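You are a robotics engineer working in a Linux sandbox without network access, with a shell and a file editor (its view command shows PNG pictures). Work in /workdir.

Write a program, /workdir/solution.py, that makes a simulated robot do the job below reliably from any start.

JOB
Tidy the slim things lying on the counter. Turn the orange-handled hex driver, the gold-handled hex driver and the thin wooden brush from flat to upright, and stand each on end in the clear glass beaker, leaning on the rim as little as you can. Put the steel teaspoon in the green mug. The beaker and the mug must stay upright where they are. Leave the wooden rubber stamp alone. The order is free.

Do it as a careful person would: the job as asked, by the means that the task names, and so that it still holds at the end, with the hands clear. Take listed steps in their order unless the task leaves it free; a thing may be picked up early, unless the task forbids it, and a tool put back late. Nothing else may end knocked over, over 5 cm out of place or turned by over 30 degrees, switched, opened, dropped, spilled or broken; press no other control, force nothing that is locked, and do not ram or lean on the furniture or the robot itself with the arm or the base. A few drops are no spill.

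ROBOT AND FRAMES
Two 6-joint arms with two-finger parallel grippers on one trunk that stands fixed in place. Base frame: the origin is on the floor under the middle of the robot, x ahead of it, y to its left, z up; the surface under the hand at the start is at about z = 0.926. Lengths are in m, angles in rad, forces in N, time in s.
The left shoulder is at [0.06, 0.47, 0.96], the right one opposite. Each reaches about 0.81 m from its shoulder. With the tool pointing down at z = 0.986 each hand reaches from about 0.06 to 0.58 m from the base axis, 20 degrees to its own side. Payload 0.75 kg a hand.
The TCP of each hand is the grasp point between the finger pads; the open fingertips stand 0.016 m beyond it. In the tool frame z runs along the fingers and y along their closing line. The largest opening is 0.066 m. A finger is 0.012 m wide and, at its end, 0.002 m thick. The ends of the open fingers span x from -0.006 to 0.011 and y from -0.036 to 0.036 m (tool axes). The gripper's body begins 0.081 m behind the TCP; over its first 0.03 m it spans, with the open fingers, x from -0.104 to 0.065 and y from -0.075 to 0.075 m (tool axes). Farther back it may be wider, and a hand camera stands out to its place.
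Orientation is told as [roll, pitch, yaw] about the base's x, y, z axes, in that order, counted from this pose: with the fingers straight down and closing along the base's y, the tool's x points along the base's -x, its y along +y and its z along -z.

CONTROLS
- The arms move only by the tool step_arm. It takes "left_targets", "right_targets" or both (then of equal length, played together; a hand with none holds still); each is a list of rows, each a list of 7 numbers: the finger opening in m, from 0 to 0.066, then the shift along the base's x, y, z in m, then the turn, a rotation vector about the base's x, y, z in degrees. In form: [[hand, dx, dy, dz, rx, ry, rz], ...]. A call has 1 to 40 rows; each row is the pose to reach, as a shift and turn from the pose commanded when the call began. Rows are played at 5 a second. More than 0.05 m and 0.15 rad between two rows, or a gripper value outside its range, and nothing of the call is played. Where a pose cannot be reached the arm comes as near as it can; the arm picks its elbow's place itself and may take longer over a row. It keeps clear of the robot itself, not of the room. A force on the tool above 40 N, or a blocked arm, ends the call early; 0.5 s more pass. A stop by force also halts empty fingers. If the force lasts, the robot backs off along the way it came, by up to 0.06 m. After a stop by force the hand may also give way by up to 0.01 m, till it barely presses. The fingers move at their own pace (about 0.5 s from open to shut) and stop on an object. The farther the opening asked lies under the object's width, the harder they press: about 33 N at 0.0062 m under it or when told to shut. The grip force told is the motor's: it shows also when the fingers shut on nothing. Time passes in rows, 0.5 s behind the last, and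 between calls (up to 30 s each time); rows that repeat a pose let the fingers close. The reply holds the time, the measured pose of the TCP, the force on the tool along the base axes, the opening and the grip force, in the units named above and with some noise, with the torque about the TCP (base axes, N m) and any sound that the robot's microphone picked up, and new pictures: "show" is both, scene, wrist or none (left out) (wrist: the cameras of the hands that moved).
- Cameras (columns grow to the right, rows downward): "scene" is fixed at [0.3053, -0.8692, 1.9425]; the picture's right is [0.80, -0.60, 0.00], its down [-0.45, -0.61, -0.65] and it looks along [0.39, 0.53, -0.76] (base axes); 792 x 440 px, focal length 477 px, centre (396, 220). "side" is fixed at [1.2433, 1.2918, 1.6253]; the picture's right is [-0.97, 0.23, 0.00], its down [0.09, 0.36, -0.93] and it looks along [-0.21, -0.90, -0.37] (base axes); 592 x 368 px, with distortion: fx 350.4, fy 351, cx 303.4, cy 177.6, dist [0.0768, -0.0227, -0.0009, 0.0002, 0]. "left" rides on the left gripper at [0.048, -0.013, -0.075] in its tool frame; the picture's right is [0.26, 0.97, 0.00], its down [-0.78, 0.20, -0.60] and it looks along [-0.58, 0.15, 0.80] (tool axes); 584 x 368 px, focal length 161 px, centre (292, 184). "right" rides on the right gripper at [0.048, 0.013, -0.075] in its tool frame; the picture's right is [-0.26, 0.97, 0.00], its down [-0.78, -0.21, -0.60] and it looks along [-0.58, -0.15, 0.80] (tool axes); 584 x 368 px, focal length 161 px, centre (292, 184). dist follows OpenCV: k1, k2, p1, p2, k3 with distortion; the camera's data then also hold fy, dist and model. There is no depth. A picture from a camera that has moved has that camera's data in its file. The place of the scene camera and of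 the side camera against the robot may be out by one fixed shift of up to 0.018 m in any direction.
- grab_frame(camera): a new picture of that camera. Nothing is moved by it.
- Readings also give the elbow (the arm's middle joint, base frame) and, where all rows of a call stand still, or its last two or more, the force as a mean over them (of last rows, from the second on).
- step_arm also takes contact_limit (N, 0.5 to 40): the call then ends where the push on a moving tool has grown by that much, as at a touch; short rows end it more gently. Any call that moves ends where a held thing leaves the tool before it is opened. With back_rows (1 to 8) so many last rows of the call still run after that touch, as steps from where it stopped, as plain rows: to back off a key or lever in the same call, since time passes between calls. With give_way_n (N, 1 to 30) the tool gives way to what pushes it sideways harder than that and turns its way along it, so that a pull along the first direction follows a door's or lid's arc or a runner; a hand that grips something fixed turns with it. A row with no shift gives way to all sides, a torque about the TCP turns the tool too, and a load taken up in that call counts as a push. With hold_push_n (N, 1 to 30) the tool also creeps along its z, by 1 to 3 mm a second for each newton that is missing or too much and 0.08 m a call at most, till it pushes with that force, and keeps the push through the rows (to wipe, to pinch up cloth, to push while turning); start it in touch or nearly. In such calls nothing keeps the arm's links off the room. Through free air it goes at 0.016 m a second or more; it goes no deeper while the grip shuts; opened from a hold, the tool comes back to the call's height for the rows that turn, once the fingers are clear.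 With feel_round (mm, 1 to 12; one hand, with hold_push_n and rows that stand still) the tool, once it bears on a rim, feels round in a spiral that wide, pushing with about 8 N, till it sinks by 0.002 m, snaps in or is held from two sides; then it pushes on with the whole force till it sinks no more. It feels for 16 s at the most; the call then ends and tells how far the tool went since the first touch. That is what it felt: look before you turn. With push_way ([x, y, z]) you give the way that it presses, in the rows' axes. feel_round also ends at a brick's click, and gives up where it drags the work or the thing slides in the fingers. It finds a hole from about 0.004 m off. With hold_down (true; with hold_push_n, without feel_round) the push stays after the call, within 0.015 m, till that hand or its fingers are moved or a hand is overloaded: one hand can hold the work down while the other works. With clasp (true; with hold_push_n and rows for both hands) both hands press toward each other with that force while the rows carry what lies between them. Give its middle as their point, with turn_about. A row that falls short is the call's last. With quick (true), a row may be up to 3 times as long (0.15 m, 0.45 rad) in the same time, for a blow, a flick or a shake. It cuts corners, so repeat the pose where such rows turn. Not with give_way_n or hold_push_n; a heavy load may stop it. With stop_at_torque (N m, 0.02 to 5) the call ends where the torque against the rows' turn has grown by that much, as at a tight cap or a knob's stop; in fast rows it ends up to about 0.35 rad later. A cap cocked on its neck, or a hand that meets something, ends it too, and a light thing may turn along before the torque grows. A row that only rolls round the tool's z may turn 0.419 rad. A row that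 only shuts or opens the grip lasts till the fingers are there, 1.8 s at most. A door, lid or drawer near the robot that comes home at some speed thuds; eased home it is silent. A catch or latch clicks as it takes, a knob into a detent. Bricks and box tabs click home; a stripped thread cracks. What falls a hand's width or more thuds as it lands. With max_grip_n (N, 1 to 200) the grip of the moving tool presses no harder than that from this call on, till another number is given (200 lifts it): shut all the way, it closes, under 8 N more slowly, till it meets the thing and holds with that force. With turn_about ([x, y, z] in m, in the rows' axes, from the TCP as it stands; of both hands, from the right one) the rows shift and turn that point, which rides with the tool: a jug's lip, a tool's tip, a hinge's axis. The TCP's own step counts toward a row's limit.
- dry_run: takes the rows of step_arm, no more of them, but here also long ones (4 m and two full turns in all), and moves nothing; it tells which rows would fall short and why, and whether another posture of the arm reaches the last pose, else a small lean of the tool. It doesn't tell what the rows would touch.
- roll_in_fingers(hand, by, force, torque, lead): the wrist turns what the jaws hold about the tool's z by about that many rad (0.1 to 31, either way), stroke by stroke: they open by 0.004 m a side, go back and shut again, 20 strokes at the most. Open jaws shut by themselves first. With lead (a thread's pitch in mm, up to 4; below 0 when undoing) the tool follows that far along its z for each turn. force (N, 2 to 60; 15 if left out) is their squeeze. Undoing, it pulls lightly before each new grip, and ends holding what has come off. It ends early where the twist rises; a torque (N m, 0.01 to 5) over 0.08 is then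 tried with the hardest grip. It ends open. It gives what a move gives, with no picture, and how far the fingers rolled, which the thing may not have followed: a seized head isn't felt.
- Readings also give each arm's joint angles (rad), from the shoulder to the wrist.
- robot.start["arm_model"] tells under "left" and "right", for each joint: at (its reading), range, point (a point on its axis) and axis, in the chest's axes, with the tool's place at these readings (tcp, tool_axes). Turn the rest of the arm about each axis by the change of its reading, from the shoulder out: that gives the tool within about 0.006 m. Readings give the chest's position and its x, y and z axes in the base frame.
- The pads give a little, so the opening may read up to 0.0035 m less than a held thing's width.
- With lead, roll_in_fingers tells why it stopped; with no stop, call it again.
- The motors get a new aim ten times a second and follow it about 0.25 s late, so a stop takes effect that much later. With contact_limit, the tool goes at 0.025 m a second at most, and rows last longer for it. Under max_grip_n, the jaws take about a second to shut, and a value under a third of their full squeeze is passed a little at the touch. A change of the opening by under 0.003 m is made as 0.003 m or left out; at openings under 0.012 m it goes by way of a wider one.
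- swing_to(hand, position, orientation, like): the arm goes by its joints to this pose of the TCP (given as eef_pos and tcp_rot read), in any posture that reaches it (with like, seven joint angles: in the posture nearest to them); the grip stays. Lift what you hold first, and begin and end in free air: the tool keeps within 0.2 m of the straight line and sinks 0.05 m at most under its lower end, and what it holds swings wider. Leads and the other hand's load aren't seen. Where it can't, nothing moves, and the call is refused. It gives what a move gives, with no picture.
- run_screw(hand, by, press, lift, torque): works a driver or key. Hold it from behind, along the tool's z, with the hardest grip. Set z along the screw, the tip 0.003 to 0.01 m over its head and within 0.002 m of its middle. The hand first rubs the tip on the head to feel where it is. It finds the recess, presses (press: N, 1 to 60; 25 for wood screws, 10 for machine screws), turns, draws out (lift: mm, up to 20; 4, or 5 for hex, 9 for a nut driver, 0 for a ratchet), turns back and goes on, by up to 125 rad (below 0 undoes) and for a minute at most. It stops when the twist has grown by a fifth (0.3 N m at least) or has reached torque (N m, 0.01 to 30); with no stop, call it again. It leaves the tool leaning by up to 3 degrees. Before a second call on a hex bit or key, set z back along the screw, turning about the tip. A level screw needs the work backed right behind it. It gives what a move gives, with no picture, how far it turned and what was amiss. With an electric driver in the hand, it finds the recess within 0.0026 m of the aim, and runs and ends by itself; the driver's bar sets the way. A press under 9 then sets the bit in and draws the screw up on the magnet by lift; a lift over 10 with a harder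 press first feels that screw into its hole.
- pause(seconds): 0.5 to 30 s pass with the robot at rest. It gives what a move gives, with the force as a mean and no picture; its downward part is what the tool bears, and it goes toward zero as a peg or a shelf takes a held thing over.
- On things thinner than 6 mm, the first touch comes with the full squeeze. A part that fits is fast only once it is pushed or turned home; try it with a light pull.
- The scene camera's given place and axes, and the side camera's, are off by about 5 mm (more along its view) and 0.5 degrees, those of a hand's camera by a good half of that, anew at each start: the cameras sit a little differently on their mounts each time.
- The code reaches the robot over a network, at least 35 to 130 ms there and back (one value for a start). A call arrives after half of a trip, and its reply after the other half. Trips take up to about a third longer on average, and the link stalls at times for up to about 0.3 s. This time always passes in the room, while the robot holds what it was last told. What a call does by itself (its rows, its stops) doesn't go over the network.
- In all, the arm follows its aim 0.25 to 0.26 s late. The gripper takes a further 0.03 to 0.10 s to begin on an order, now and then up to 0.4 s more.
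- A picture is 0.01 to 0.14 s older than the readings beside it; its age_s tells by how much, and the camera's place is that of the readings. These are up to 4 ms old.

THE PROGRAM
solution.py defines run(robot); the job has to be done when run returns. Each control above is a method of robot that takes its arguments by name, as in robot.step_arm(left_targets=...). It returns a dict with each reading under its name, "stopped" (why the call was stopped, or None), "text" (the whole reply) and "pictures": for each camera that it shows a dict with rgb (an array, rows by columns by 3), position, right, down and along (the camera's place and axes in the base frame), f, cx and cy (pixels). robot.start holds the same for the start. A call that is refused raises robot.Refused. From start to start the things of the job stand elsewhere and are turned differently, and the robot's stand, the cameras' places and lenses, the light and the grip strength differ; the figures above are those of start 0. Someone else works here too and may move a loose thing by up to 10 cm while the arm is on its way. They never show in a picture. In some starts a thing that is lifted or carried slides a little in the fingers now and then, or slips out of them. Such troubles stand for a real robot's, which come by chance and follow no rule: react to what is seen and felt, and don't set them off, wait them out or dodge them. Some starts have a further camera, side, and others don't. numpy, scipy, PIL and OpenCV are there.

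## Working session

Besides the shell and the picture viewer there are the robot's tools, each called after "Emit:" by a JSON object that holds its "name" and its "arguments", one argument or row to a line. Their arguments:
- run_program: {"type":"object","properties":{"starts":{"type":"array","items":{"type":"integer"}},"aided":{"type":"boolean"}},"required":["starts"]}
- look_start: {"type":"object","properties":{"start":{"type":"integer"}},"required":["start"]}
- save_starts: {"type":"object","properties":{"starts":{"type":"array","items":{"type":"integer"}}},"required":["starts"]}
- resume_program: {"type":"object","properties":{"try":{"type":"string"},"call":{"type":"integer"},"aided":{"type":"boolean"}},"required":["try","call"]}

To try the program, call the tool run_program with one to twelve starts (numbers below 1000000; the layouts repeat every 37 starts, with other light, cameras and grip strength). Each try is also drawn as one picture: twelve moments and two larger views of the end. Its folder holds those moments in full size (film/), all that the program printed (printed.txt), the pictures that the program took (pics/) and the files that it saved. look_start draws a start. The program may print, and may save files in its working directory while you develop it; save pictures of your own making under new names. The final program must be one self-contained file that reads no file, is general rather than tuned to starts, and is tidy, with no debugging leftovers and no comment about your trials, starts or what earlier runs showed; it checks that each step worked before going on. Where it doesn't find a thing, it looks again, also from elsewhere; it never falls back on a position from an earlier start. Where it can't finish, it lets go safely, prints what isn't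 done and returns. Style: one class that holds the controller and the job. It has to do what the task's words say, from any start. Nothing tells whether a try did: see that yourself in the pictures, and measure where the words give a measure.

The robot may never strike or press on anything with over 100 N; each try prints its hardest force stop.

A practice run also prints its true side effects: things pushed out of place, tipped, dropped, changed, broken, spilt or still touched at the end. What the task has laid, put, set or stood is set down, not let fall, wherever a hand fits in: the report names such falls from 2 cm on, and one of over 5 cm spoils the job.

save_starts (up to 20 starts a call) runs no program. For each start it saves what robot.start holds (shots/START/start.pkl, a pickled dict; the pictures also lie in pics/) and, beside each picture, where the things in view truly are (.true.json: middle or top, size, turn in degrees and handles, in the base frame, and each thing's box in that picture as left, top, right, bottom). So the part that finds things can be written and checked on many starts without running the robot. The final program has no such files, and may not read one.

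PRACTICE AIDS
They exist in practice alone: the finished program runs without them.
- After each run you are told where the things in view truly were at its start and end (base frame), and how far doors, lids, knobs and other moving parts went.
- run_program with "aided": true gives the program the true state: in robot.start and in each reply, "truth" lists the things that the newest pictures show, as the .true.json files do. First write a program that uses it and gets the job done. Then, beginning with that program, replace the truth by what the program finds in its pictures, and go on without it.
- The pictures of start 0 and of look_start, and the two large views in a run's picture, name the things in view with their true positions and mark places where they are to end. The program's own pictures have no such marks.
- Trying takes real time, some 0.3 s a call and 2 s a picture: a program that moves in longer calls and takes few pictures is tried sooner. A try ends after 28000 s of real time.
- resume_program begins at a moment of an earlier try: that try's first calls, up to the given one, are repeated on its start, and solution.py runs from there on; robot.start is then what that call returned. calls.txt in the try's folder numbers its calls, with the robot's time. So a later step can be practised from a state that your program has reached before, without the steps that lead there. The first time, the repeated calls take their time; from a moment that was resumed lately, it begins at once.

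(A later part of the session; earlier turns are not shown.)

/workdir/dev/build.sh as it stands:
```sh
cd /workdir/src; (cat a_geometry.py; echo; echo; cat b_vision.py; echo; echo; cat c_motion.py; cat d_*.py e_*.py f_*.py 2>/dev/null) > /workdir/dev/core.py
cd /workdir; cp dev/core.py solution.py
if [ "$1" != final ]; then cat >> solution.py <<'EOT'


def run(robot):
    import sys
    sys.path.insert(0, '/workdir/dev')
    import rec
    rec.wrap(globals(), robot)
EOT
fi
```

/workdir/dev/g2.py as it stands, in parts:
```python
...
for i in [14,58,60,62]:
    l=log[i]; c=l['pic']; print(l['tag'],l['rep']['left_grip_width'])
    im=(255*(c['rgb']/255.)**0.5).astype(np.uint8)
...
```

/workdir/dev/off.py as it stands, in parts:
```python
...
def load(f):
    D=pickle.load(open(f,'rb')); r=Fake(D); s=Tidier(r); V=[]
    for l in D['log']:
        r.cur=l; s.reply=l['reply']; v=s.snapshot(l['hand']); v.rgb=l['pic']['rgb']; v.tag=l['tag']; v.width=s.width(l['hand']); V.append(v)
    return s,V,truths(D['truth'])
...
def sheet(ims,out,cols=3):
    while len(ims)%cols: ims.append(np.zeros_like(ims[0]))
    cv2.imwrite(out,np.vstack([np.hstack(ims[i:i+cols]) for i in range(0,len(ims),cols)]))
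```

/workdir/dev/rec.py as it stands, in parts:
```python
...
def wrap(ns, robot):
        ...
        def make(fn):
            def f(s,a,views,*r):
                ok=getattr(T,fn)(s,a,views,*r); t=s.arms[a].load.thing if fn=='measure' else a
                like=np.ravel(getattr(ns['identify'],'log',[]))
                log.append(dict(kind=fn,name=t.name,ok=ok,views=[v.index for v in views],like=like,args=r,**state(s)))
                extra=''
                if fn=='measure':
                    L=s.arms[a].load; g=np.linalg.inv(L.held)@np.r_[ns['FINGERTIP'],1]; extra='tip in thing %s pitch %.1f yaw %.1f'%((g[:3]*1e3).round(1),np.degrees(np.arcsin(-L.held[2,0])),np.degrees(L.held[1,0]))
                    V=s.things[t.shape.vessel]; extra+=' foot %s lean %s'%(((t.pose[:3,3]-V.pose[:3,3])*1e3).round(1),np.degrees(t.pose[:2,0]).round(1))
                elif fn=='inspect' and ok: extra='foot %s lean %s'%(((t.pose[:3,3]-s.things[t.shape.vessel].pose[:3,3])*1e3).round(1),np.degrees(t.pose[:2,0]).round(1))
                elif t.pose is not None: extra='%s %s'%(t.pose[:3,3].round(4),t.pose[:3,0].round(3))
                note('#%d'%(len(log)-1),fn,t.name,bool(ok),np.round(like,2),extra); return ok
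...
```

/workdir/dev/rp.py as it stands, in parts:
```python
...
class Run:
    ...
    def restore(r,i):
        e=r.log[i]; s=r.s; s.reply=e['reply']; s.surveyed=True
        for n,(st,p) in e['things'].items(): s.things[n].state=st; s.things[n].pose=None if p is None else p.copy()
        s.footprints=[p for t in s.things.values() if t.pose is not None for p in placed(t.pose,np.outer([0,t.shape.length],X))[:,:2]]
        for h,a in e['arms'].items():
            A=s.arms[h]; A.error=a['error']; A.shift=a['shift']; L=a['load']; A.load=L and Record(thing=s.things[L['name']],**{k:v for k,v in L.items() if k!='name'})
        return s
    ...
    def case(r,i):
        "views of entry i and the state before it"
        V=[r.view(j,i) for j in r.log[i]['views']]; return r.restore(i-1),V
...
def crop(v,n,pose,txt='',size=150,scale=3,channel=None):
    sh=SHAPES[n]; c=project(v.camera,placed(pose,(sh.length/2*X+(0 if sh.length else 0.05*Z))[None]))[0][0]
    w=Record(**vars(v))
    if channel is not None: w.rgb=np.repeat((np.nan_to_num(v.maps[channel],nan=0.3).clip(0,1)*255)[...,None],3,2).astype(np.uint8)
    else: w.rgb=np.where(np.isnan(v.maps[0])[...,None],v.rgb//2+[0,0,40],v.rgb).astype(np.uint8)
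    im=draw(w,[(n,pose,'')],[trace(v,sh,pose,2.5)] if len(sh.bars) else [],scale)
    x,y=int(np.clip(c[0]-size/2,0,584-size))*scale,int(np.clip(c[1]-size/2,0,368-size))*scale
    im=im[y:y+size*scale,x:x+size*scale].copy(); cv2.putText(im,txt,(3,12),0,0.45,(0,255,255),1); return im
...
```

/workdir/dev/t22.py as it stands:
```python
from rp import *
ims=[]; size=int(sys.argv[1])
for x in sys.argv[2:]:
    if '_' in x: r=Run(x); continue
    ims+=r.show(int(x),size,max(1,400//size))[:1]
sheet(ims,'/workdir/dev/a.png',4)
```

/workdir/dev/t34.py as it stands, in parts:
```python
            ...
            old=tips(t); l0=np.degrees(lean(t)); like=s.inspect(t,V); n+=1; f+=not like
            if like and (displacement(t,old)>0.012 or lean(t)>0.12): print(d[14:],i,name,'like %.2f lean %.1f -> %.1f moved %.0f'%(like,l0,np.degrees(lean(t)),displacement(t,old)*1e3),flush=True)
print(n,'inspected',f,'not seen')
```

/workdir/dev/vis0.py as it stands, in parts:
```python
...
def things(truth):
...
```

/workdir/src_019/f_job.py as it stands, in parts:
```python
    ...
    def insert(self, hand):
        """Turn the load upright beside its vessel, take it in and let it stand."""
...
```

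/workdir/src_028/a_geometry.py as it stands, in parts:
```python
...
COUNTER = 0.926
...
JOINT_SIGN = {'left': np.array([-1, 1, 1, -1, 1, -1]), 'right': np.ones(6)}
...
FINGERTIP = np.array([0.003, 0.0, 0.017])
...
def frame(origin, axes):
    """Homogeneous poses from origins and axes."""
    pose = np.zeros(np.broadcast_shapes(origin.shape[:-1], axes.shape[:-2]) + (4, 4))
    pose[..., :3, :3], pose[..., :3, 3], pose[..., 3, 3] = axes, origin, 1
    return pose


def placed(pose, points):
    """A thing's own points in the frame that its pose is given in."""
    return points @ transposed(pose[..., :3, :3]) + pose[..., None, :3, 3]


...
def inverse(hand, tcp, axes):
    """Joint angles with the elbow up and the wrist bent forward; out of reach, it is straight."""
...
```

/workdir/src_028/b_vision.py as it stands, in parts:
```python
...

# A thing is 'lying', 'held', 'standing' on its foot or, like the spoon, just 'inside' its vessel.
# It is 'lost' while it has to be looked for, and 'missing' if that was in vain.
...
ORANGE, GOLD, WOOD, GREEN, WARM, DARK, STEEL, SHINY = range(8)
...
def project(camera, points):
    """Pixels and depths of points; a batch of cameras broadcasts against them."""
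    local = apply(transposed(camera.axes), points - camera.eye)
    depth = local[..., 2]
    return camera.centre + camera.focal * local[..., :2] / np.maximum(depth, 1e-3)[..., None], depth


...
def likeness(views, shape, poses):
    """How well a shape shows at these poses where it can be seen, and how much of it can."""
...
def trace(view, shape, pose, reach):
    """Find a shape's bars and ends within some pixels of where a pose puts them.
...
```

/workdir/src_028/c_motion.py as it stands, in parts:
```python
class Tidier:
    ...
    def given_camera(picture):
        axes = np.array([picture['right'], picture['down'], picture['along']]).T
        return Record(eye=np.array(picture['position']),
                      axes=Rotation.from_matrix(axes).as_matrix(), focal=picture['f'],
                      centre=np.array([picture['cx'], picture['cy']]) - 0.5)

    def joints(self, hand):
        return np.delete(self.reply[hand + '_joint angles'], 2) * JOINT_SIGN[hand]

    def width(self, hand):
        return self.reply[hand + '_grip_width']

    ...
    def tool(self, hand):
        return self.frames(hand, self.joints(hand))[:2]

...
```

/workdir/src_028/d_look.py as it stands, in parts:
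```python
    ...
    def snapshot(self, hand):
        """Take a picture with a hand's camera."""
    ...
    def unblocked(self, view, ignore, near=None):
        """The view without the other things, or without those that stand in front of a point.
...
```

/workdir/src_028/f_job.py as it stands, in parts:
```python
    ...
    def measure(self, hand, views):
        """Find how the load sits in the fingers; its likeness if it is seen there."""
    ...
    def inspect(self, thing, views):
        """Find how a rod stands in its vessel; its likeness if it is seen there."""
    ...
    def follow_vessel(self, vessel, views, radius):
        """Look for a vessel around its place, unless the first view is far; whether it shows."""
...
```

View /workdir/dev/a.png

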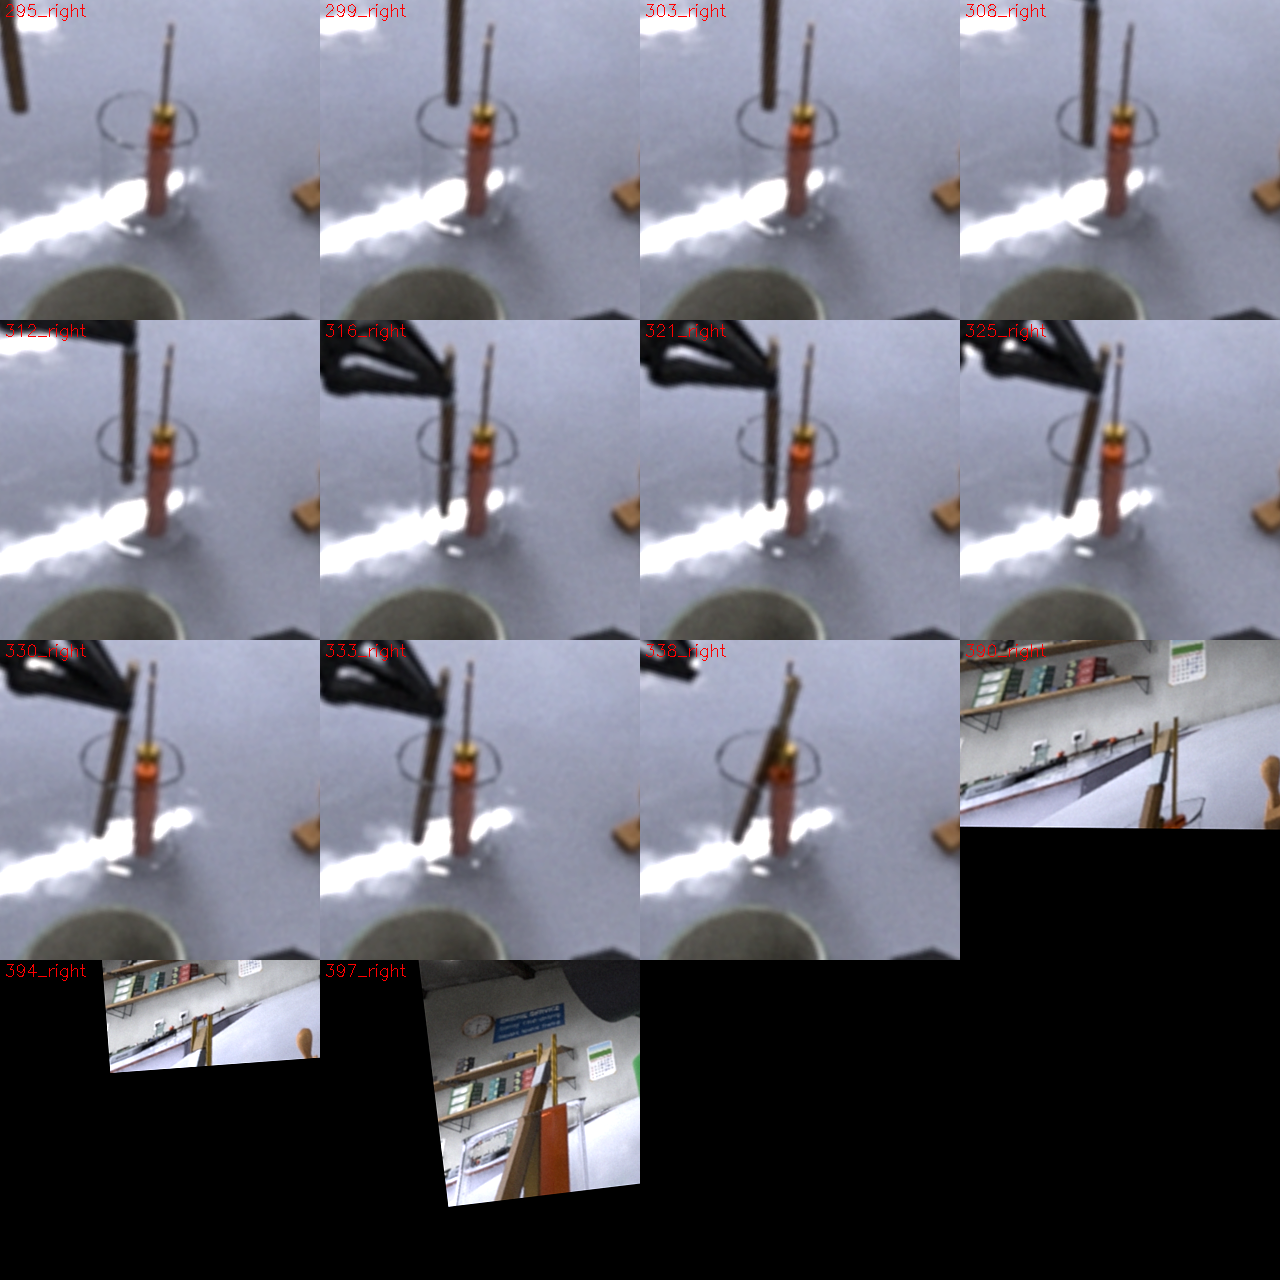

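```bash
cd /workdir; cp solution.py dev/final_028.py; sh dev/build.sh; cat dev/rp.py; cat dev/t29.py; cat dev/t30.py
```

```text
from off import *
np.set_printoptions(suppress=True,linewidth=200,legacy='1.25')
class Run:
    def __init__(r,name):
        r.dir=glob.glob(f'/workdir/runs/{name}*')[0]; D=pickle.load(open(r.dir+'/log.pkl','rb')); r.log,r.calls,r.start=D['log'],D['calls'],D['start']; r.s=Tidier(r)
    def grab_frame(r,camera): return r.cur
    def restore(r,i):
        e=r.log[i]; s=r.s; s.reply=e['reply']; s.surveyed=True
        for n,(st,p) in e['things'].items(): s.things[n].state=st; s.things[n].pose=None if p is None else p.copy()
        s.footprints=[p for t in s.things.values() if t.pose is not None for p in placed(t.pose,np.outer([0,t.shape.length],X))[:,:2]]
        for h,a in e['arms'].items():
            A=s.arms[h]; A.error=a['error']; A.shift=a['shift']; L=a['load']; A.load=L and Record(thing=s.things[L['name']],**{k:v for k,v in L.items() if k!='name'})
        return s
    def view(r,i,cal=None):
        s=r.restore(i); e=r.log[i]; r.cur=r.calls[e['call']][2]
        if cal is not None:
            for h,a in r.log[cal]['arms'].items(): s.arms[h].error=a['error']; s.arms[h].shift=a['shift']
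        v=s.snapshot(e['hand']); v.truth=r.cur.get('truth'); v.index=i; return v
    def case(r,i):
        "views of entry i and the state before it"
        V=[r.view(j,i) for j in r.log[i]['views']]; return r.restore(i-1),V
    def show(r,i,size=150,scale=3,pose=None,channel=None):
        e=r.log[i]; s,V=r.case(i); n=e['name']; pose=e['things'][n][1] if pose is None else pose
        return [crop(v,n,pose,'#%d %s %s'%(i,e['kind'],np.round(e['like'],2)),size,scale,channel) for v in V]
def crop(v,n,pose,txt='',size=150,scale=3,channel=None):
    sh=SHAPES[n]; c=project(v.camera,placed(pose,(sh.length/2*X+(0 if sh.length else 0.05*Z))[None]))[0][0]
    w=Record(**vars(v))
    if channel is not None: w.rgb=np.repeat((np.nan_to_num(v.maps[channel],nan=0.3).clip(0,1)*255)[...,None],3,2).astype(np.uint8)
    else: w.rgb=np.where(np.isnan(v.maps[0])[...,None],v.rgb//2+[0,0,40],v.rgb).astype(np.uint8)
    im=draw(w,[(n,pose,'')],[trace(v,sh,pose,2.5)] if len(sh.bars) else [],scale)
    x,y=int(np.clip(c[0]-size/2,0,584-size))*scale,int(np.clip(c[1]-size/2,0,368-size))*scale
    im=im[y:y+size*scale,x:x+size*scale].copy(); cv2.putText(im,txt,(3,12),0,0.45,(0,255,255),1); return im
if __name__=='__main__':
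    r=Run(sys.argv[1]); size=int(sys.argv[2]); ims=[im for i in sys.argv[3:] for im in r.show(int(i),size,max(1,450//size))]
    sheet(ims,'/workdir/dev/a.png',min(4,len(ims)))
"replay measure chains with variants of trace"
from rp import *
import core,inspect as I
src=I.getsource(core.trace)
old="response = np.where(half[:, None] > 0, (slopes[0] + slopes[1]) / 2, slopes[0])"
assert old in src
def var(*subs):
    s=src
    for a,b in subs: assert a in s,a; s=s.replace(a,b)
    ns=dict(vars(core)); exec(s,ns); return ns['trace']
geo=(old,"response = np.where(half[:, None] > 0, np.sqrt(slopes[0].clip(0) * slopes[1].clip(0)), slopes[0])")
VAR=dict(old=var(),geo=var(geo),geo_b=var(geo,("np.maximum(0.9, 0.18 * half)","np.maximum(0.9, np.maximum(0.18 * half, np.minimum(0.3 * half, 1.4)))")),
  mean_b=var(("np.maximum(0.9, 0.18 * half)","np.maximum(0.9, np.maximum(0.18 * half, np.minimum(0.3 * half, 1.4)))")))
R=[]
for d in sorted(sum([glob.glob('/workdir/runs/%s*'%a) for a in sys.argv[2:]],[])):
    r=Run(d[14:]); held={}; last=None; chain=0
    for i,e in enumerate(r.log):
        if e['kind']!='measure' or e['name']=='spoon': continue
        h=[h for h,a in e['arms'].items() if a['load']][0]; key=(e['name'],e['arms'][h]['load']['origin'].tobytes())
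        s,V=r.case(i); L=s.arms[h].load; row=dict(run=d[14:],i=i,name=e['name'])
        if not hasattr(L,'pinch'): L.pinch=Record(along=getattr(L,'along',0.122))
        if key!=last: held={k:L.held.copy() for k in VAR}; last=key; chain+=1
        row['chain']=(d[14:],chain); row['z']=e['things'][e['name']][1][2,3]-COUNTER
        for k,f in VAR.items():
            core.trace=f; L.held=held[k].copy(); s.random=np.random.default_rng(0); like=s.measure(h,V); held[k]=L.held.copy()
            v=s.unblocked(V[0],[e['name']],L.thing.pose[:3,3]); m=f(v,L.thing.shape,L.thing.pose,2.5)
            row[k]=(like,((m[:,0]>0.005)&(m[:,0]<0.08)).sum(),np.degrees(np.arcsin(-L.held[2,0])),*(L.held[:3,3]*1e3))
        R.append(row)
pickle.dump(R,open(sys.argv[1],'wb'))
import pickle,numpy as np,sys
R=sum([pickle.load(open(f,'rb')) for f in sys.argv[1:]],[])
ks=[k for k in R[0] if k not in('run','i','name','chain','z')]
for name in ('orange driver','gold driver','brush'):
  for zone,(lo,hi) in dict(over=(0.09,1),mid=(0.04,0.09),low=(-1,0.04)).items():
    print(name,zone)
    for k in ks:
        I=[i for i,r in enumerate(R) if r['name']==name and lo<r['z']<=hi]
        n=np.array([R[i][k][1] for i in I]); like=np.array([R[i][k][0] for i in I])
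        J=[i for i in I if i and R[i-1]['chain']==R[i]['chain']]
        d=np.array([np.subtract(R[i][k][2:],R[i-1][k][2:]) for i in J]); f=np.linalg.norm(d[:,1:],axis=1)
        print('   %-7s n %d marks %.1f few(<3) %d like %.3f zero %d | dpitch med %.2f p90 %.2f | dfoot med %.1f p90 %.1f max %.1f'%(k,len(I),n.mean(),(n<3).sum(),like.mean(),(like==0).sum(),np.median(abs(d[:,0])),np.percentile(abs(d[:,0]),90),np.median(f),np.percentile(f,90),f.max()))
```

Emit:
{"name": "run_program", "arguments": {
  "starts": [124]
}}

```text
start 124: the program ran to its end; ended at 540 s after 339 calls; force stops 0; side effects: none; picture: runs/029_start124/film.png
truly, at the start (base frame, m): hex driver middle [0.485, 0.109, 0.934], turned 174.0 degrees; lab beaker middle [0.62, 0.071, 0.973], turned 124.0 degrees; phone stand middle [2.028, -0.492, 0.936], turned -64.0 degrees; hex driver middle [0.554, 0.334, 0.934], turned -39.0 degrees; lacquer brush middle [0.584, -0.207, 0.931], turned 170.0 degrees; teaspoon middle [0.639, -0.314, 0.933], turned -104.0 degrees; mug middle [0.531, -0.081, 0.973], turned -35.0 degrees
truly, at the end (base frame, m): hex driver middle [0.616, 0.053, 1.012], turned -97.0 degrees; lab beaker middle [0.62, 0.07, 0.973], turned 124.0 degrees; phone stand middle [2.028, -0.492, 0.936], turned -64.0 degrees; hex driver middle [0.637, 0.081, 1.012], turned -148.0 degrees; lacquer brush middle [0.608, 0.082, 1.01], turned 135.0 degrees; teaspoon middle [0.54, -0.073, 0.998], turned 173.0 degrees; mug middle [0.531, -0.081, 0.973], turned -35.0 degrees
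leans [('ora', 'stand', 0.7), ('gol', 'stand', 1.4), ('bru', 'stand', 1.5), ('spo', 'insid', 0.2)]
```

```bash
cd /workdir/dev; cat off.py; cat ../runs/028_start124/pics/321_right.json; grep -n "brush" ../runs/029_start124/trace.txt | tail -22 | cut -c1-190
```

```text
import sys,pickle,glob,time; sys.path.insert(0,'/workdir/dev')
from core import *
class Fake:
    def __init__(s,D): s.start=D['start']; s.cur=None
    def grab_frame(s,camera): return dict(pictures={camera:s.cur['pic']})
def load(f):
    D=pickle.load(open(f,'rb')); r=Fake(D); s=Tidier(r); V=[]
    for l in D['log']:
        r.cur=l; s.reply=l['reply']; v=s.snapshot(l['hand']); v.rgb=l['pic']['rgb']; v.tag=l['tag']; v.width=s.width(l['hand']); V.append(v)
    return s,V,truths(D['truth'])
def truths(T):
    out={}
    for t in T:
        C=np.array(t['centre']); y=np.radians(t['yaw']); n=t['name']
        if n=='hex driver': out['d%d'%sum(k[0]=='d' for k in out)]=np.r_[(C-0.0825*level(y+np.pi/2))[:2],y+np.pi/2]
        if n=='lacquer brush': out['brush']=np.r_[(C-0.0795*level(y))[:2],y]
        if n=='teaspoon': out['spoon']=np.r_[(C+0.07*level(y))[:2],y+np.pi]
        if n=='lab beaker': out['beaker']=np.r_[(C+0.002*level(y))[:2],y]
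        if n=='mug': out['mug']=np.r_[(C-0.019*level(y))[:2],y]
        if 'stamp' in n: out['stamp']=np.r_[C[:2],y]
    return out
def err(name,pose,T):
    p=np.r_[pose[:2,3],heading(pose[:3,0])]; ks=[k for k in T if k==name or ('driver' in name and k[0]=='d')]
    if not ks: return np.full(3,np.nan)
    e=min((p-T[k] for k in ks),key=lambda e:np.hypot(*e[:2])); e[2]=(e[2]+np.pi)%(2*np.pi)-np.pi
    if name=='beaker': e[2]=0
    if name=='stamp': e[2]=(e[2]+np.pi/2)%np.pi-np.pi/2
    return e*[1000,1000,57.3]
def draw(v,items,marks=(),scale=2):
    im=cv2.resize((255*(v.rgb[...,::-1]/255.)**0.75).astype(np.uint8),None,fx=scale,fy=scale,interpolation=cv2.INTER_CUBIC)
    P=lambda u:tuple(np.int32((u+0.5)*scale*16))
    for name,pose,txt in items:
        sh=SHAPES[name]; pts=np.r_[sh.bars[:,:3],sh.spots[sh.spots[:,4]>0,:3],sh.ends[:,:3]]; u,d=project(v.camera,placed(pose,pts))
        for p in u[d>0.02]: cv2.circle(im,P(p),20,(255,0,0),-1,cv2.LINE_AA,4)
        if d[0]>0.02 and txt: cv2.putText(im,txt,tuple(np.int32(np.clip(u[0]*scale,0,2000))+[5,12]),0,0.45,(0,255,255),1)
    for m in marks:
        for r in m:
            t=np.array([-r[6],r[5]])*1.5; cv2.line(im,P(r[3:5]-t),P(r[3:5]+t),(0,255,0),1,cv2.LINE_AA,4)
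    return im
def sheet(ims,out,cols=3):
    while len(ims)%cols: ims.append(np.zeros_like(ims[0]))
    cv2.imwrite(out,np.vstack([np.hstack(ims[i:i+cols]) for i in range(0,len(ims),cols)]))
{"position": [0.4507, -0.2308, 1.2875], "right": [0.453, 0.3575, 0.8168], "down": [0.5999, -0.7999, 0.0174], "along": [0.6595, 0.482, -0.5767], "f": 161.4, "cx": 292.0, "cy": 184.0, "age_s": 0.025}8:49 #21 locate brush True [] [ 0.6574 -0.2356  0.9315] [-0.982  0.187  0.   ]
81:157 plan brush right 6.5 s123 p-0 r-7  shift
84:174 #96 locate brush True [] [ 0.6576 -0.2347  0.9315] [-0.983  0.186  0.   ]
86:178 #98 locate brush True [] [ 0.6576 -0.2346  0.9315] [-0.982  0.188  0.   ]
96:202 #101 locate brush True [] [ 0.4122 -0.1995  0.9315] [0.004 1.    0.   ]
97:202 plan brush left 2.3 s123 p30 r0  
100:211 #103 locate brush True [] [ 0.409  -0.1965  0.9315] [0.015 1.    0.   ]
102:215 #105 locate brush True [] [ 0.4093 -0.196   0.9315] [0.013 1.    0.   ]
109:238 #109 measure brush True [] tip in thing [119.5   0.5  -3.6] pitch 32.9 yaw -0.5 foot [-44.2  59.7 105.1] lean [-1.9  2.1]
112:242 #113 measure brush True [] tip in thing [120.8  -0.   -3.7] pitch 33.3 yaw -1.0 foot [ -8.7   9.6 107.9] lean [-0.6 -0.2]
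115:247 #117 measure brush True [] tip in thing [119.7   0.   -3.9] pitch 33.3 yaw -1.1 foot [-9.7 13.6 78.4] lean [ 0.2 -0.1]
118:252 #121 measure brush True [] tip in thing [118.8   0.5  -3.8] pitch 33.6 yaw -0.6 foot [-12.4  10.1  55.7] lean [-0.1  0.5]
121:256 #125 measure brush True [] tip in thing [119.6   0.2  -3.5] pitch 33.2 yaw -1.3 foot [-11.9  15.2  14.1] lean [ 0.2 -1.1]
124:260 #129 measure brush True [] tip in thing [117.9  -0.8  -2.9] pitch 32.4 yaw 0.3 foot [-14.3  10.1  20.3] lean [1.5 0.6]
127:263 #133 measure brush True [] tip in thing [114.2  -0.3  -3.1] pitch 32.1 yaw -0.4 foot [-11.3  11.7  17. ] lean [-1.1  0. ]
130:267 #137 measure brush True [] tip in thing [120.8  -0.8  -3.1] pitch 31.0 yaw -0.6 foot [-12.5  14.2  10.7] lean [ 0.6 -1.2]
133:270 #141 measure brush True [] tip in thing [120.5  -0.7  -3.4] pitch 30.9 yaw -1.2 foot [-10.7  13.1  10.6] lean [-0.9 -0.1]
136:275 #144 inspect brush True [] foot [-11.9  10.9   9.9] lean [ 1.2 -0.9]
```

```bash
cd /workdir/dev; cat > t36.py <<'EOF'
"replay the brush of 028_start124 from its saved pictures, with the calibration of the rerun"
from rp import *
import json, core
r=Run('029_start124'); s=r.restore(108)
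def reply(names,width):
    out=dict(s.reply); pics={}
    for n in names:
        f=glob.glob('/workdir/runs/028_start124/pics/%03d_*.png'%n)[0]; h=f.split('_')[-1][:-4]
        c=json.load(open(f[:-4]+'.json')); c['rgb']=cv2.imread(f)[...,::-1].copy(); pics[h]=c
        cam=s.given_camera(c); m=s.arms[h].mount; axes=cam.axes@m.axes.T; q=inverse(h,cam.eye-axes@m.eye,axes)
        out[h+'_joint angles']=np.insert(q*JOINT_SIGN[h],2,0)
    out['left_grip_width']=width; s.reply=out; V=[]
    for h in ('right','left'):
        r.cur=dict(pictures=pics); V.append(s.snapshot(h))
    return V
PAIRS=[295,299,303,308,312,316,321,325,330,333]
def chain(verbose=True):
    global s
    s=r.restore(108); L=s.arms['left'].load; s.random=np.random.default_rng(0); w=s.width('left'); ims=[]; B=s.things['beaker']; t=L.thing
    for n in PAIRS:
        V=reply([n,n+1],w); t.pose=frame(*s.tool('left'))@L.held
        ok=s.follow_vessel(B,V,0.035); before=L.held.copy(); like=s.measure('left',V)
        g=np.linalg.inv(L.held)@np.r_[FINGERTIP,1]; tool=s.tool('left')
        U=[s.unblocked(v,['brush'],t.pose[:3,3]) for v in V]
        if verbose: print(n,'beaker',ok,B.pose[:2,3].round(4),'like %.2f'%like,'tip',(g[:3]*1e3).round(1),'pitch %.1f'%np.degrees(np.arcsin(-L.held[2,0])),'foot',((t.pose-B.pose)[:3,3]*1e3).round(1),'lean',np.degrees(t.pose[:2,0]).round(1),
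           'toolpitch %.1f'%np.degrees(np.arcsin(-tool[1][2,2])),'per view',[np.round(likeness([u],t.shape,t.pose),2).tolist() for u in U],[len(trace(u,t.shape,t.pose,2.5)) for u in U])
        ims.append(crop(V[0],'brush',t.pose,str(n),80,4)); ims.append(crop(V[0],'brush',t.pose,str(n),80,4,WOOD))
    sheet(ims[4:],'/workdir/dev/a.png',4)
    V=reply([338,339],w+0.012); s.arms['left'].load=None; t.state='standing'
    print('inspect',s.inspect(t,V),np.degrees(t.pose[:2,0]).round(1),((t.pose-B.pose)[:3,3]*1e3).round(1))
    return V
if __name__=='__main__': chain()
EOF
OMP_NUM_THREADS=1 python t36.py
```

```text
295 beaker True [0.6221 0.0578] like 0.86 tip [122.4  -0.2  -4.1] pitch 30.1 foot [-74.6  34.8 106.2] lean [-0.4 -0.2] toolpitch 29.8 per view [[0.68, 0.95], [0.88, 0.59]] [6, 7]
299 beaker True [0.6216 0.0565] like 0.70 tip [122.1  -0.1  -4.4] pitch 31.2 foot [ -5.4  10.9 110.6] lean [-1.3 -0.1] toolpitch 30.1 per view [[0.35, 0.95], [0.88, 0.59]] [1, 7]
303 beaker True [0.6215 0.0557] like 0.73 tip [122.2  -0.1  -4.3] pitch 32.0 foot [ -8.2   9.2 109.6] lean [-2.  -0.3] toolpitch 30.3 per view [[0.42, 0.95], [0.88, 0.59]] [1, 7]
308 beaker True [0.6231 0.0579] like 0.69 tip [122.6  -0.3  -4.2] pitch 30.9 foot [-12.4   6.6  75.1] lean [-0.5 -0.1] toolpitch 30.5 per view [[0.45, 0.95], [0.77, 0.59]] [2, 6]
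312 beaker True [0.6228 0.0579] like 0.70 tip [122.6  -0.1  -4.1] pitch 31.2 foot [-9.6  9.8 54.3] lean [-0.7  0.7] toolpitch 30.2 per view [[0.29, 0.95], [0.88, 0.59]] [0, 7]
316 beaker True [0.6231 0.0579] like 0.67 tip [122.6   0.1  -4. ] pitch 31.1 foot [-11.8  11.2  15. ] lean [-0.4 -0.4] toolpitch 30.9 per view [[0.14, 0.86], [0.88, 0.59]] [0, 7]
321 beaker True [0.6231 0.0581] like 0.82 tip [121.3   0.4  -7.8] pitch 38.1 foot [ 4.2  8.8 21.1] lean [-7.7  2.1] toolpitch 30.2 per view [[0.15, 0.36], [0.91, 0.68]] [0, 7]
325 beaker True [0.6174 0.0605] like 0.71 tip [121.3   0.8  -7.6] pitch 38.1 foot [-6.8 10.6 15.9] lean [ 1.7 -0.5] toolpitch 39.8 per view [[0.19, 0.77], [0.86, 0.68]] [0, 7]
330 beaker True [0.6133 0.0633] like 0.66 tip [121.4   0.8  -7.6] pitch 38.0 foot [-9.5  9.7 17.8] lean [ 1.1 -0.6] toolpitch 39.3 per view [[0.22, 0.86], [0.81, 0.68]] [0, 6]
333 beaker True [0.612  0.0645] like 0.66 tip [121.4   1.1  -7.4] pitch 38.0 foot [-10.3  10.1  10.9] lean [0.6 0.2] toolpitch 38.5 per view [[0.19, 0.77], [0.8, 0.68]] [0, 6]
inspect 0.6718677585150618 [2.1 0.5] [-10.7   7.   11.2]
```

View /workdir/dev/a.png

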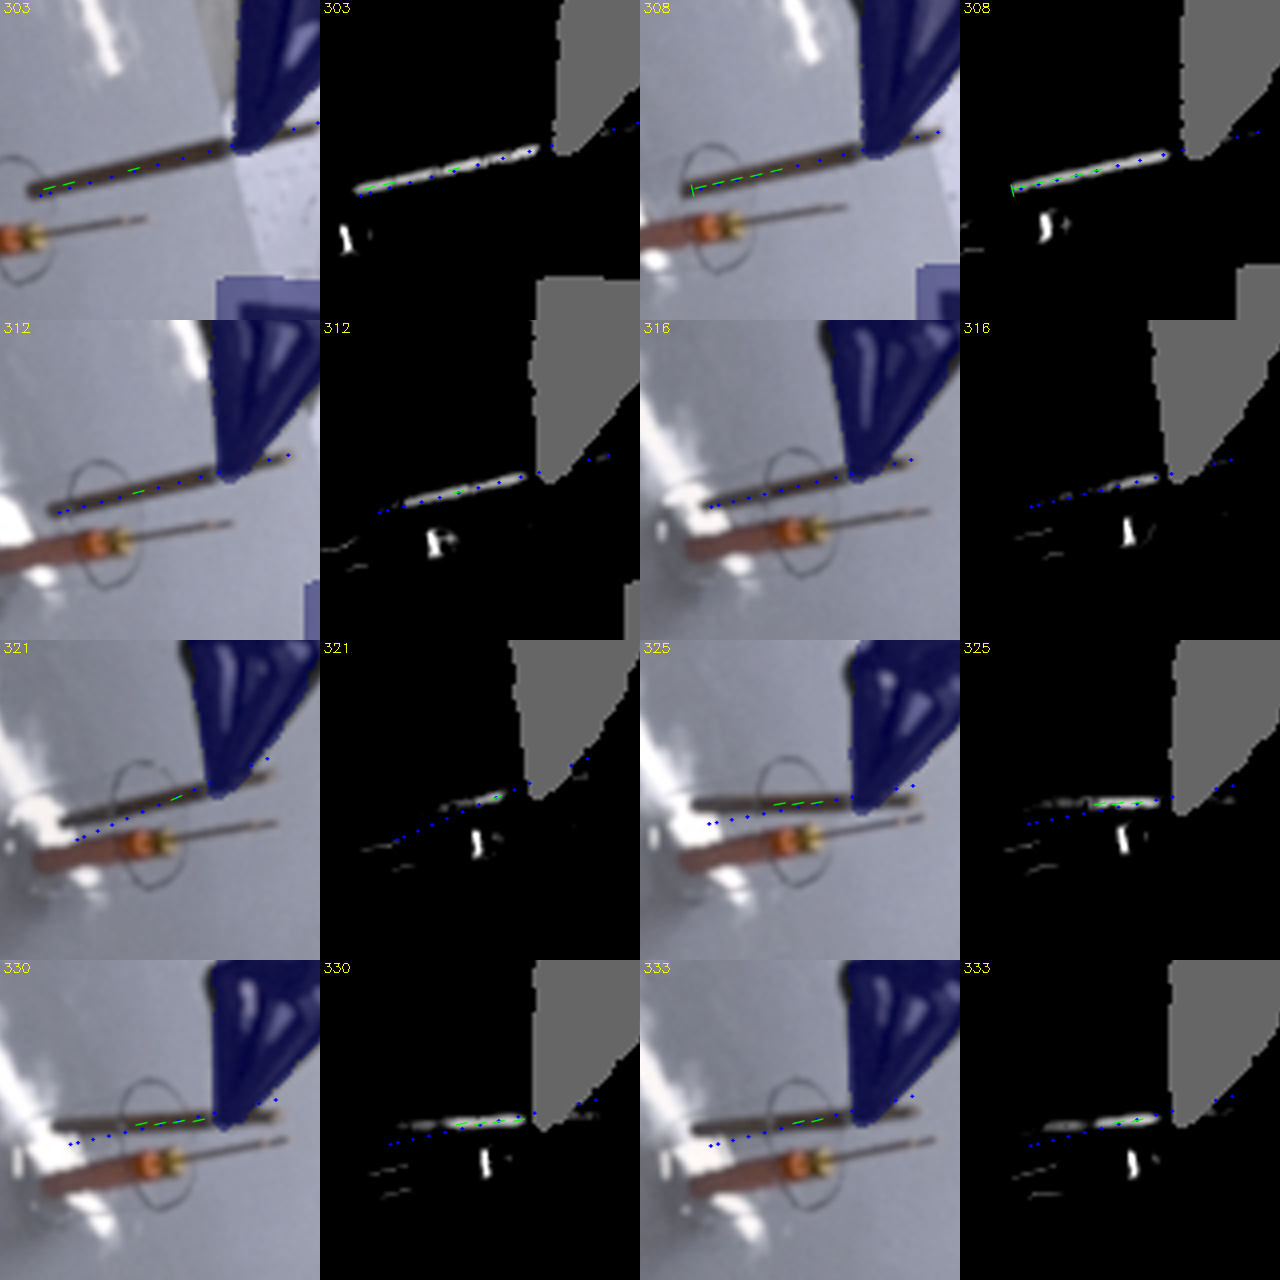

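```bash
cd /workdir/dev; cat > t37.py <<'EOF'
"collect measure / inspect cases: watcher likeness and colours on the rod"
from rp import *
R=[]
for d in sorted(sum([glob.glob('/workdir/runs/%s*'%a) for a in sys.argv[2:]],[])):
    r=Run(d[14:])
    for i,e in enumerate(r.log):
        if e['kind']!='measure' or e['name']=='spoon' or len(e['views'])!=2: continue
        h=[h for h,a in e['arms'].items() if a['load']][0]
        s,V=r.case(i); t=s.things[e['name']]; pose=e['things'][e['name']][1]
        before=s.arms[h].load.held; after=e['arms'][h]['load']['held']
        U=[s.unblocked(v,[t.name],pose[:3,3]) for v in V]; v=V[0]
        im=cv2.GaussianBlur(v.rgb.astype(np.float32),(0,0),0.6)
        u,z=project(v.camera,placed(pose,np.outer([0.01,0.025,0.04,0.055,0.07],X))); u=np.rint(u).astype(int).clip(0,[583,367])
        R.append(dict(run=d[14:],i=i,name=t.name,z=pose[2,3]-COUNTER,like=[likeness([x],t.shape,pose) for x in U],marks=len(trace(U[0],t.shape,pose,2.5)),
            maps=v.maps[:,u[:,1],u[:,0]].astype(float),dp=np.degrees(np.arcsin(-after[2,0])-np.arcsin(-before[2,0])),dx=(np.linalg.inv(after)-np.linalg.inv(before))[0,3]*1e3,dist=z.mean()))
pickle.dump(R,open(sys.argv[1],'wb'))
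EOF
(OMP_NUM_THREADS=1 python t37.py c1.pkl 025 029 &  OMP_NUM_THREADS=1 python t37.py c2.pkl 027 ; wait) ; (OMP_NUM_THREADS=1 python t37.py c3.pkl 024 &  OMP_NUM_THREADS=1 python t37.py c4.pkl 026 ; wait); python - <<'EOF'
import pickle,numpy as np
np.set_printoptions(suppress=True,linewidth=200,precision=2)
R=sum([pickle.load(open('c%d.pkl'%k,'rb')) for k in (1,2,3,4)],[])
for n in ('orange driver','gold driver','brush'):
  for zone,(lo,hi) in dict(over=(0.09,1),mid=(0.04,0.09),low=(-1,0.04)).items():
    S=[r for r in R if r['name']==n and lo<r['z']<=hi]; L=np.array([r['like'][0][0] for r in S]); M=np.array([r['marks'] for r in S])
    print(n,zone,len(S),'watcher like pct',np.percentile(L,[2,5,10,25,50]),'marks<3',(M<3).sum())
print('jumps')
for r in R:
    if abs(r['dp'])>3.5: print(r['run'],r['i'],r['name'],'z %.0f dp %.1f dx %.1f'%(r['z']*1e3,r['dp'],r['dx']),np.ravel(r['like']),r['marks'])
EOF
```

```text
orange driver over 124 watcher like pct [0.33 0.62 0.73 0.83 0.93] marks<3 0
orange driver mid 102 watcher like pct [0.5  0.57 0.62 0.73 0.82] marks<3 0
orange driver low 125 watcher like pct [0.3  0.36 0.38 0.52 0.65] marks<3 0
gold driver over 127 watcher like pct [0.62 0.66 0.71 0.81 0.88] marks<3 0
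gold driver mid 103 watcher like pct [0.5  0.54 0.6  0.7  0.78] marks<3 3
gold driver low 141 watcher like pct [0.33 0.41 0.45 0.56 0.67] marks<3 10
brush over 119 watcher like pct [0.7  0.8  0.84 0.94 0.96] marks<3 1
brush mid 90 watcher like pct [0.6  0.72 0.84 0.92 0.96] marks<3 6
brush low 131 watcher like pct [0.38 0.45 0.61 0.75 0.9 ] marks<3 31
jumps
025_start84 116 brush z 101 dp 6.6 dx 7.5 [0.96 0.82 0.77 0.41] 10
025_start87 73 orange driver z 10 dp -4.1 dx -3.8 [0.48 0.87 0.58 0.35] 8
025_start89 98 gold driver z 60 dp -8.6 dx -3.6 [0.65 0.87 0.73 0.35] 11
025_start90 31 orange driver z 107 dp 3.8 dx 2.8 [0.8  0.87 0.76 0.41] 13
025_start90 112 brush z 110 dp 6.2 dx -1.0 [0.99 0.95 0.83 0.5 ] 10
025_start91 67 gold driver z 111 dp 6.5 dx -0.1 [0.87 0.8  0.78 0.41] 13
029_start124 68 gold driver z 105 dp 4.6 dx 1.3 [0.73 0.87 0.73 0.35] 11
027_start114 67 gold driver z 103 dp 5.0 dx 2.3 [0.75 0.8  0.73 0.35] 10
027_start115 63 gold driver z 103 dp 4.8 dx 2.0 [0.9  0.93 0.72 0.35] 15
027_start142 90 gold driver z 19 dp 10.8 dx 3.4 [0.42 0.35 0.91 0.68] 1
027_start142 112 brush z 104 dp 5.9 dx 4.1 [0.93 0.86 0.72 0.41] 9
027_start99 31 orange driver z 105 dp 4.1 dx 0.2 [0.98 0.93 0.73 0.35] 16
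024_start64 44 orange driver z 104 dp 3.9 dx 1.0 [0.79 0.87 0.7  0.35] 13
024_start64 103 gold driver z 6 dp 6.0 dx -0.7 [0.62 0.8  0.63 0.55] 3
024_start72 74 gold driver z 102 dp 4.7 dx 4.2 [0.76 0.93 0.23 0.11] 13
024_start75 99 brush z 106 dp 6.2 dx 4.1 [1.   1.   0.78 0.41] 11
024_start76 55 orange driver z 19 dp 3.8 dx -2.4 [0.36 0.87 0.73 0.35] 6
024_start76 139 brush z 11 dp 4.3 dx 4.4 [0.66 0.77 0.51 0.41] 4
026_start101 141 brush z 106 dp 4.0 dx -0.5 [0.95 0.86 0.85 0.59] 9
026_start103 99 gold driver z 104 dp 3.7 dx 1.8 [0.93 0.93 0.73 0.35] 13
026_start105 117 gold driver z 54 dp 5.7 dx 2.7 [0.77 0.69 0.78 0.41] 11
```

```bash
cd /workdir/dev; grep -n "gold" ../runs/027_start142/trace.txt | sed -n 1,40p | cut -c1-170; grep -n "#\(9[5-9]\|10[0-9]\|11[0-9]\) measure gold" ../runs/024_start64/trace.txt | cut -c1-170; OMP_NUM_THREADS=1 python t22.py 80 027_start142 86 90 94 98 024_start64 99 103 107 024_start76 139 2>&1 | tail -3
```

```text
7:51 #20 locate gold driver True [] [ 0.7682 -0.2413  0.934 ] [-0.816  0.578  0.   ]
54:128 plan gold driver right 4.0 s122 p30 r-22  
57:137 #62 locate gold driver False [] [ 0.7682 -0.2413  0.934 ] [-0.816  0.578  0.   ]
58:137 PRINT gold driver: it is not where it was
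60:140 #64 locate gold driver True [] [ 0.8139 -0.3181  0.934 ] [-0.804  0.595  0.   ]
61:142 #66 locate gold driver True [] [ 0.8122 -0.3184  0.934 ] [-0.802  0.598  0.   ]
62:142 plan gold driver right 4.4 s122 p30 r-22  
65:148 #68 locate gold driver True [] [ 0.8114 -0.3189  0.934 ] [-0.799  0.601  0.   ]
67:151 #70 locate gold driver True [] [ 0.8116 -0.3178  0.934 ] [-0.799  0.601  0.   ]
73:177 #73 measure gold driver True [] tip in thing [119.5  -0.4  -2.8] pitch 30.1 yaw 0.4 foot [-56.9 -49.2 105.6] lean [-0.2  0.3]
75:183 #78 measure gold driver True [] tip in thing [120.4   0.3  -2.5] pitch 30.4 yaw 0.6 foot [-62.4 -41.5 105.8] lean [0.2 0.4]
77:187 #81 measure gold driver True [] tip in thing [120.2   0.7  -2.9] pitch 29.3 yaw 0.5 foot [  1.1 -13.6 111. ] lean [ 1. -0.]
79:191 #84 measure gold driver True [] tip in thing [120.7   0.6  -2.1] pitch 30.2 yaw 0.6 foot [  6.2 -12.3  72.2] lean [-1.1 -0.5]
81:195 #87 measure gold driver True [] tip in thing [120.4   0.2  -1.3] pitch 30.7 yaw 0.8 foot [  8.2 -15.7  52.4] lean [-0.  0.]
83:199 #90 measure gold driver True [] tip in thing [121.6   0.3  -6.4] pitch 41.5 yaw 1.6 foot [ 23.7 -10.7  18.5] lean [-10.4  -3.1]
85:203 #93 measure gold driver True [] tip in thing [122.   -0.5  -6. ] pitch 41.3 yaw 2.2 foot [  6.5 -15.8  17.7] lean [0.  0.8]
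87:206 #96 measure gold driver True [] tip in thing [120.7  -0.4  -7. ] pitch 41.2 yaw 2.4 foot [  8.5 -15.5   3.6] lean [-0.2  0.1]
90:211 #99 inspect gold driver True [] foot [ 12.1 -16.5   4.3] lean [0.4 0. ]
122:276 #135 inspect gold driver True [] foot [ 8.8 -9.4  4.8] lean [ 2.3 -3.9]
94:180 #95 measure gold driver True [] tip in thing [122.1  -0.3  -5.6] pitch 35.9 yaw 0.5 foot [-9.  20.7  2.4] lean [ 1.4 -1.1]
97:184 #99 measure gold driver True [] tip in thing [120.5   0.7  -6.4] pitch 34.8 yaw -0.0 foot [-6.4 16.2 21.9] lean [ 0.3 -0.9]
100:187 #103 measure gold driver True [] tip in thing [118.5   1.   -5.6] pitch 40.8 yaw -0.5 foot [4.8 6.3 5.7] lean [-4.7  4.1]
103:191 #107 measure gold driver True [] tip in thing [120.3  -0.5  -5.1] pitch 37.9 yaw 0.6 foot [-8.6 19.3 15.8] lean [ 3.1 -1.4]
106:195 #111 measure gold driver True [] tip in thing [119.8   0.2  -3.3] pitch 38.8 yaw 0.7 foot [-1.8 10.  20.9] lean [-1.   1.1]
109:199 #115 measure gold driver True [] tip in thing [121.2  -0.7  -2.9] pitch 38.6 yaw 0.5 foot [-4.3 17.1 14.2] lean [ 0.4 -0.5]
112:202 #119 measure gold driver True [] tip in thing [121.4  -0.9  -2.3] pitch 38.4 yaw 0.7 foot [-3.1 15.   3.7] lean [-0.2  0.3]
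    V=[r.view(j,i) for j in r.log[i]['views']]; return r.restore(i-1),V
                            ~~~~~~~~^^^^^^^^^
KeyError: 'views'
```

```bash
cd /workdir/dev; OMP_NUM_THREADS=1 python t22.py 80 027_start142 87 90 93 96 99 135 024_start64 95 99 103 107 111 119 2>&1 | tail -3
```

```text
(no output)
```

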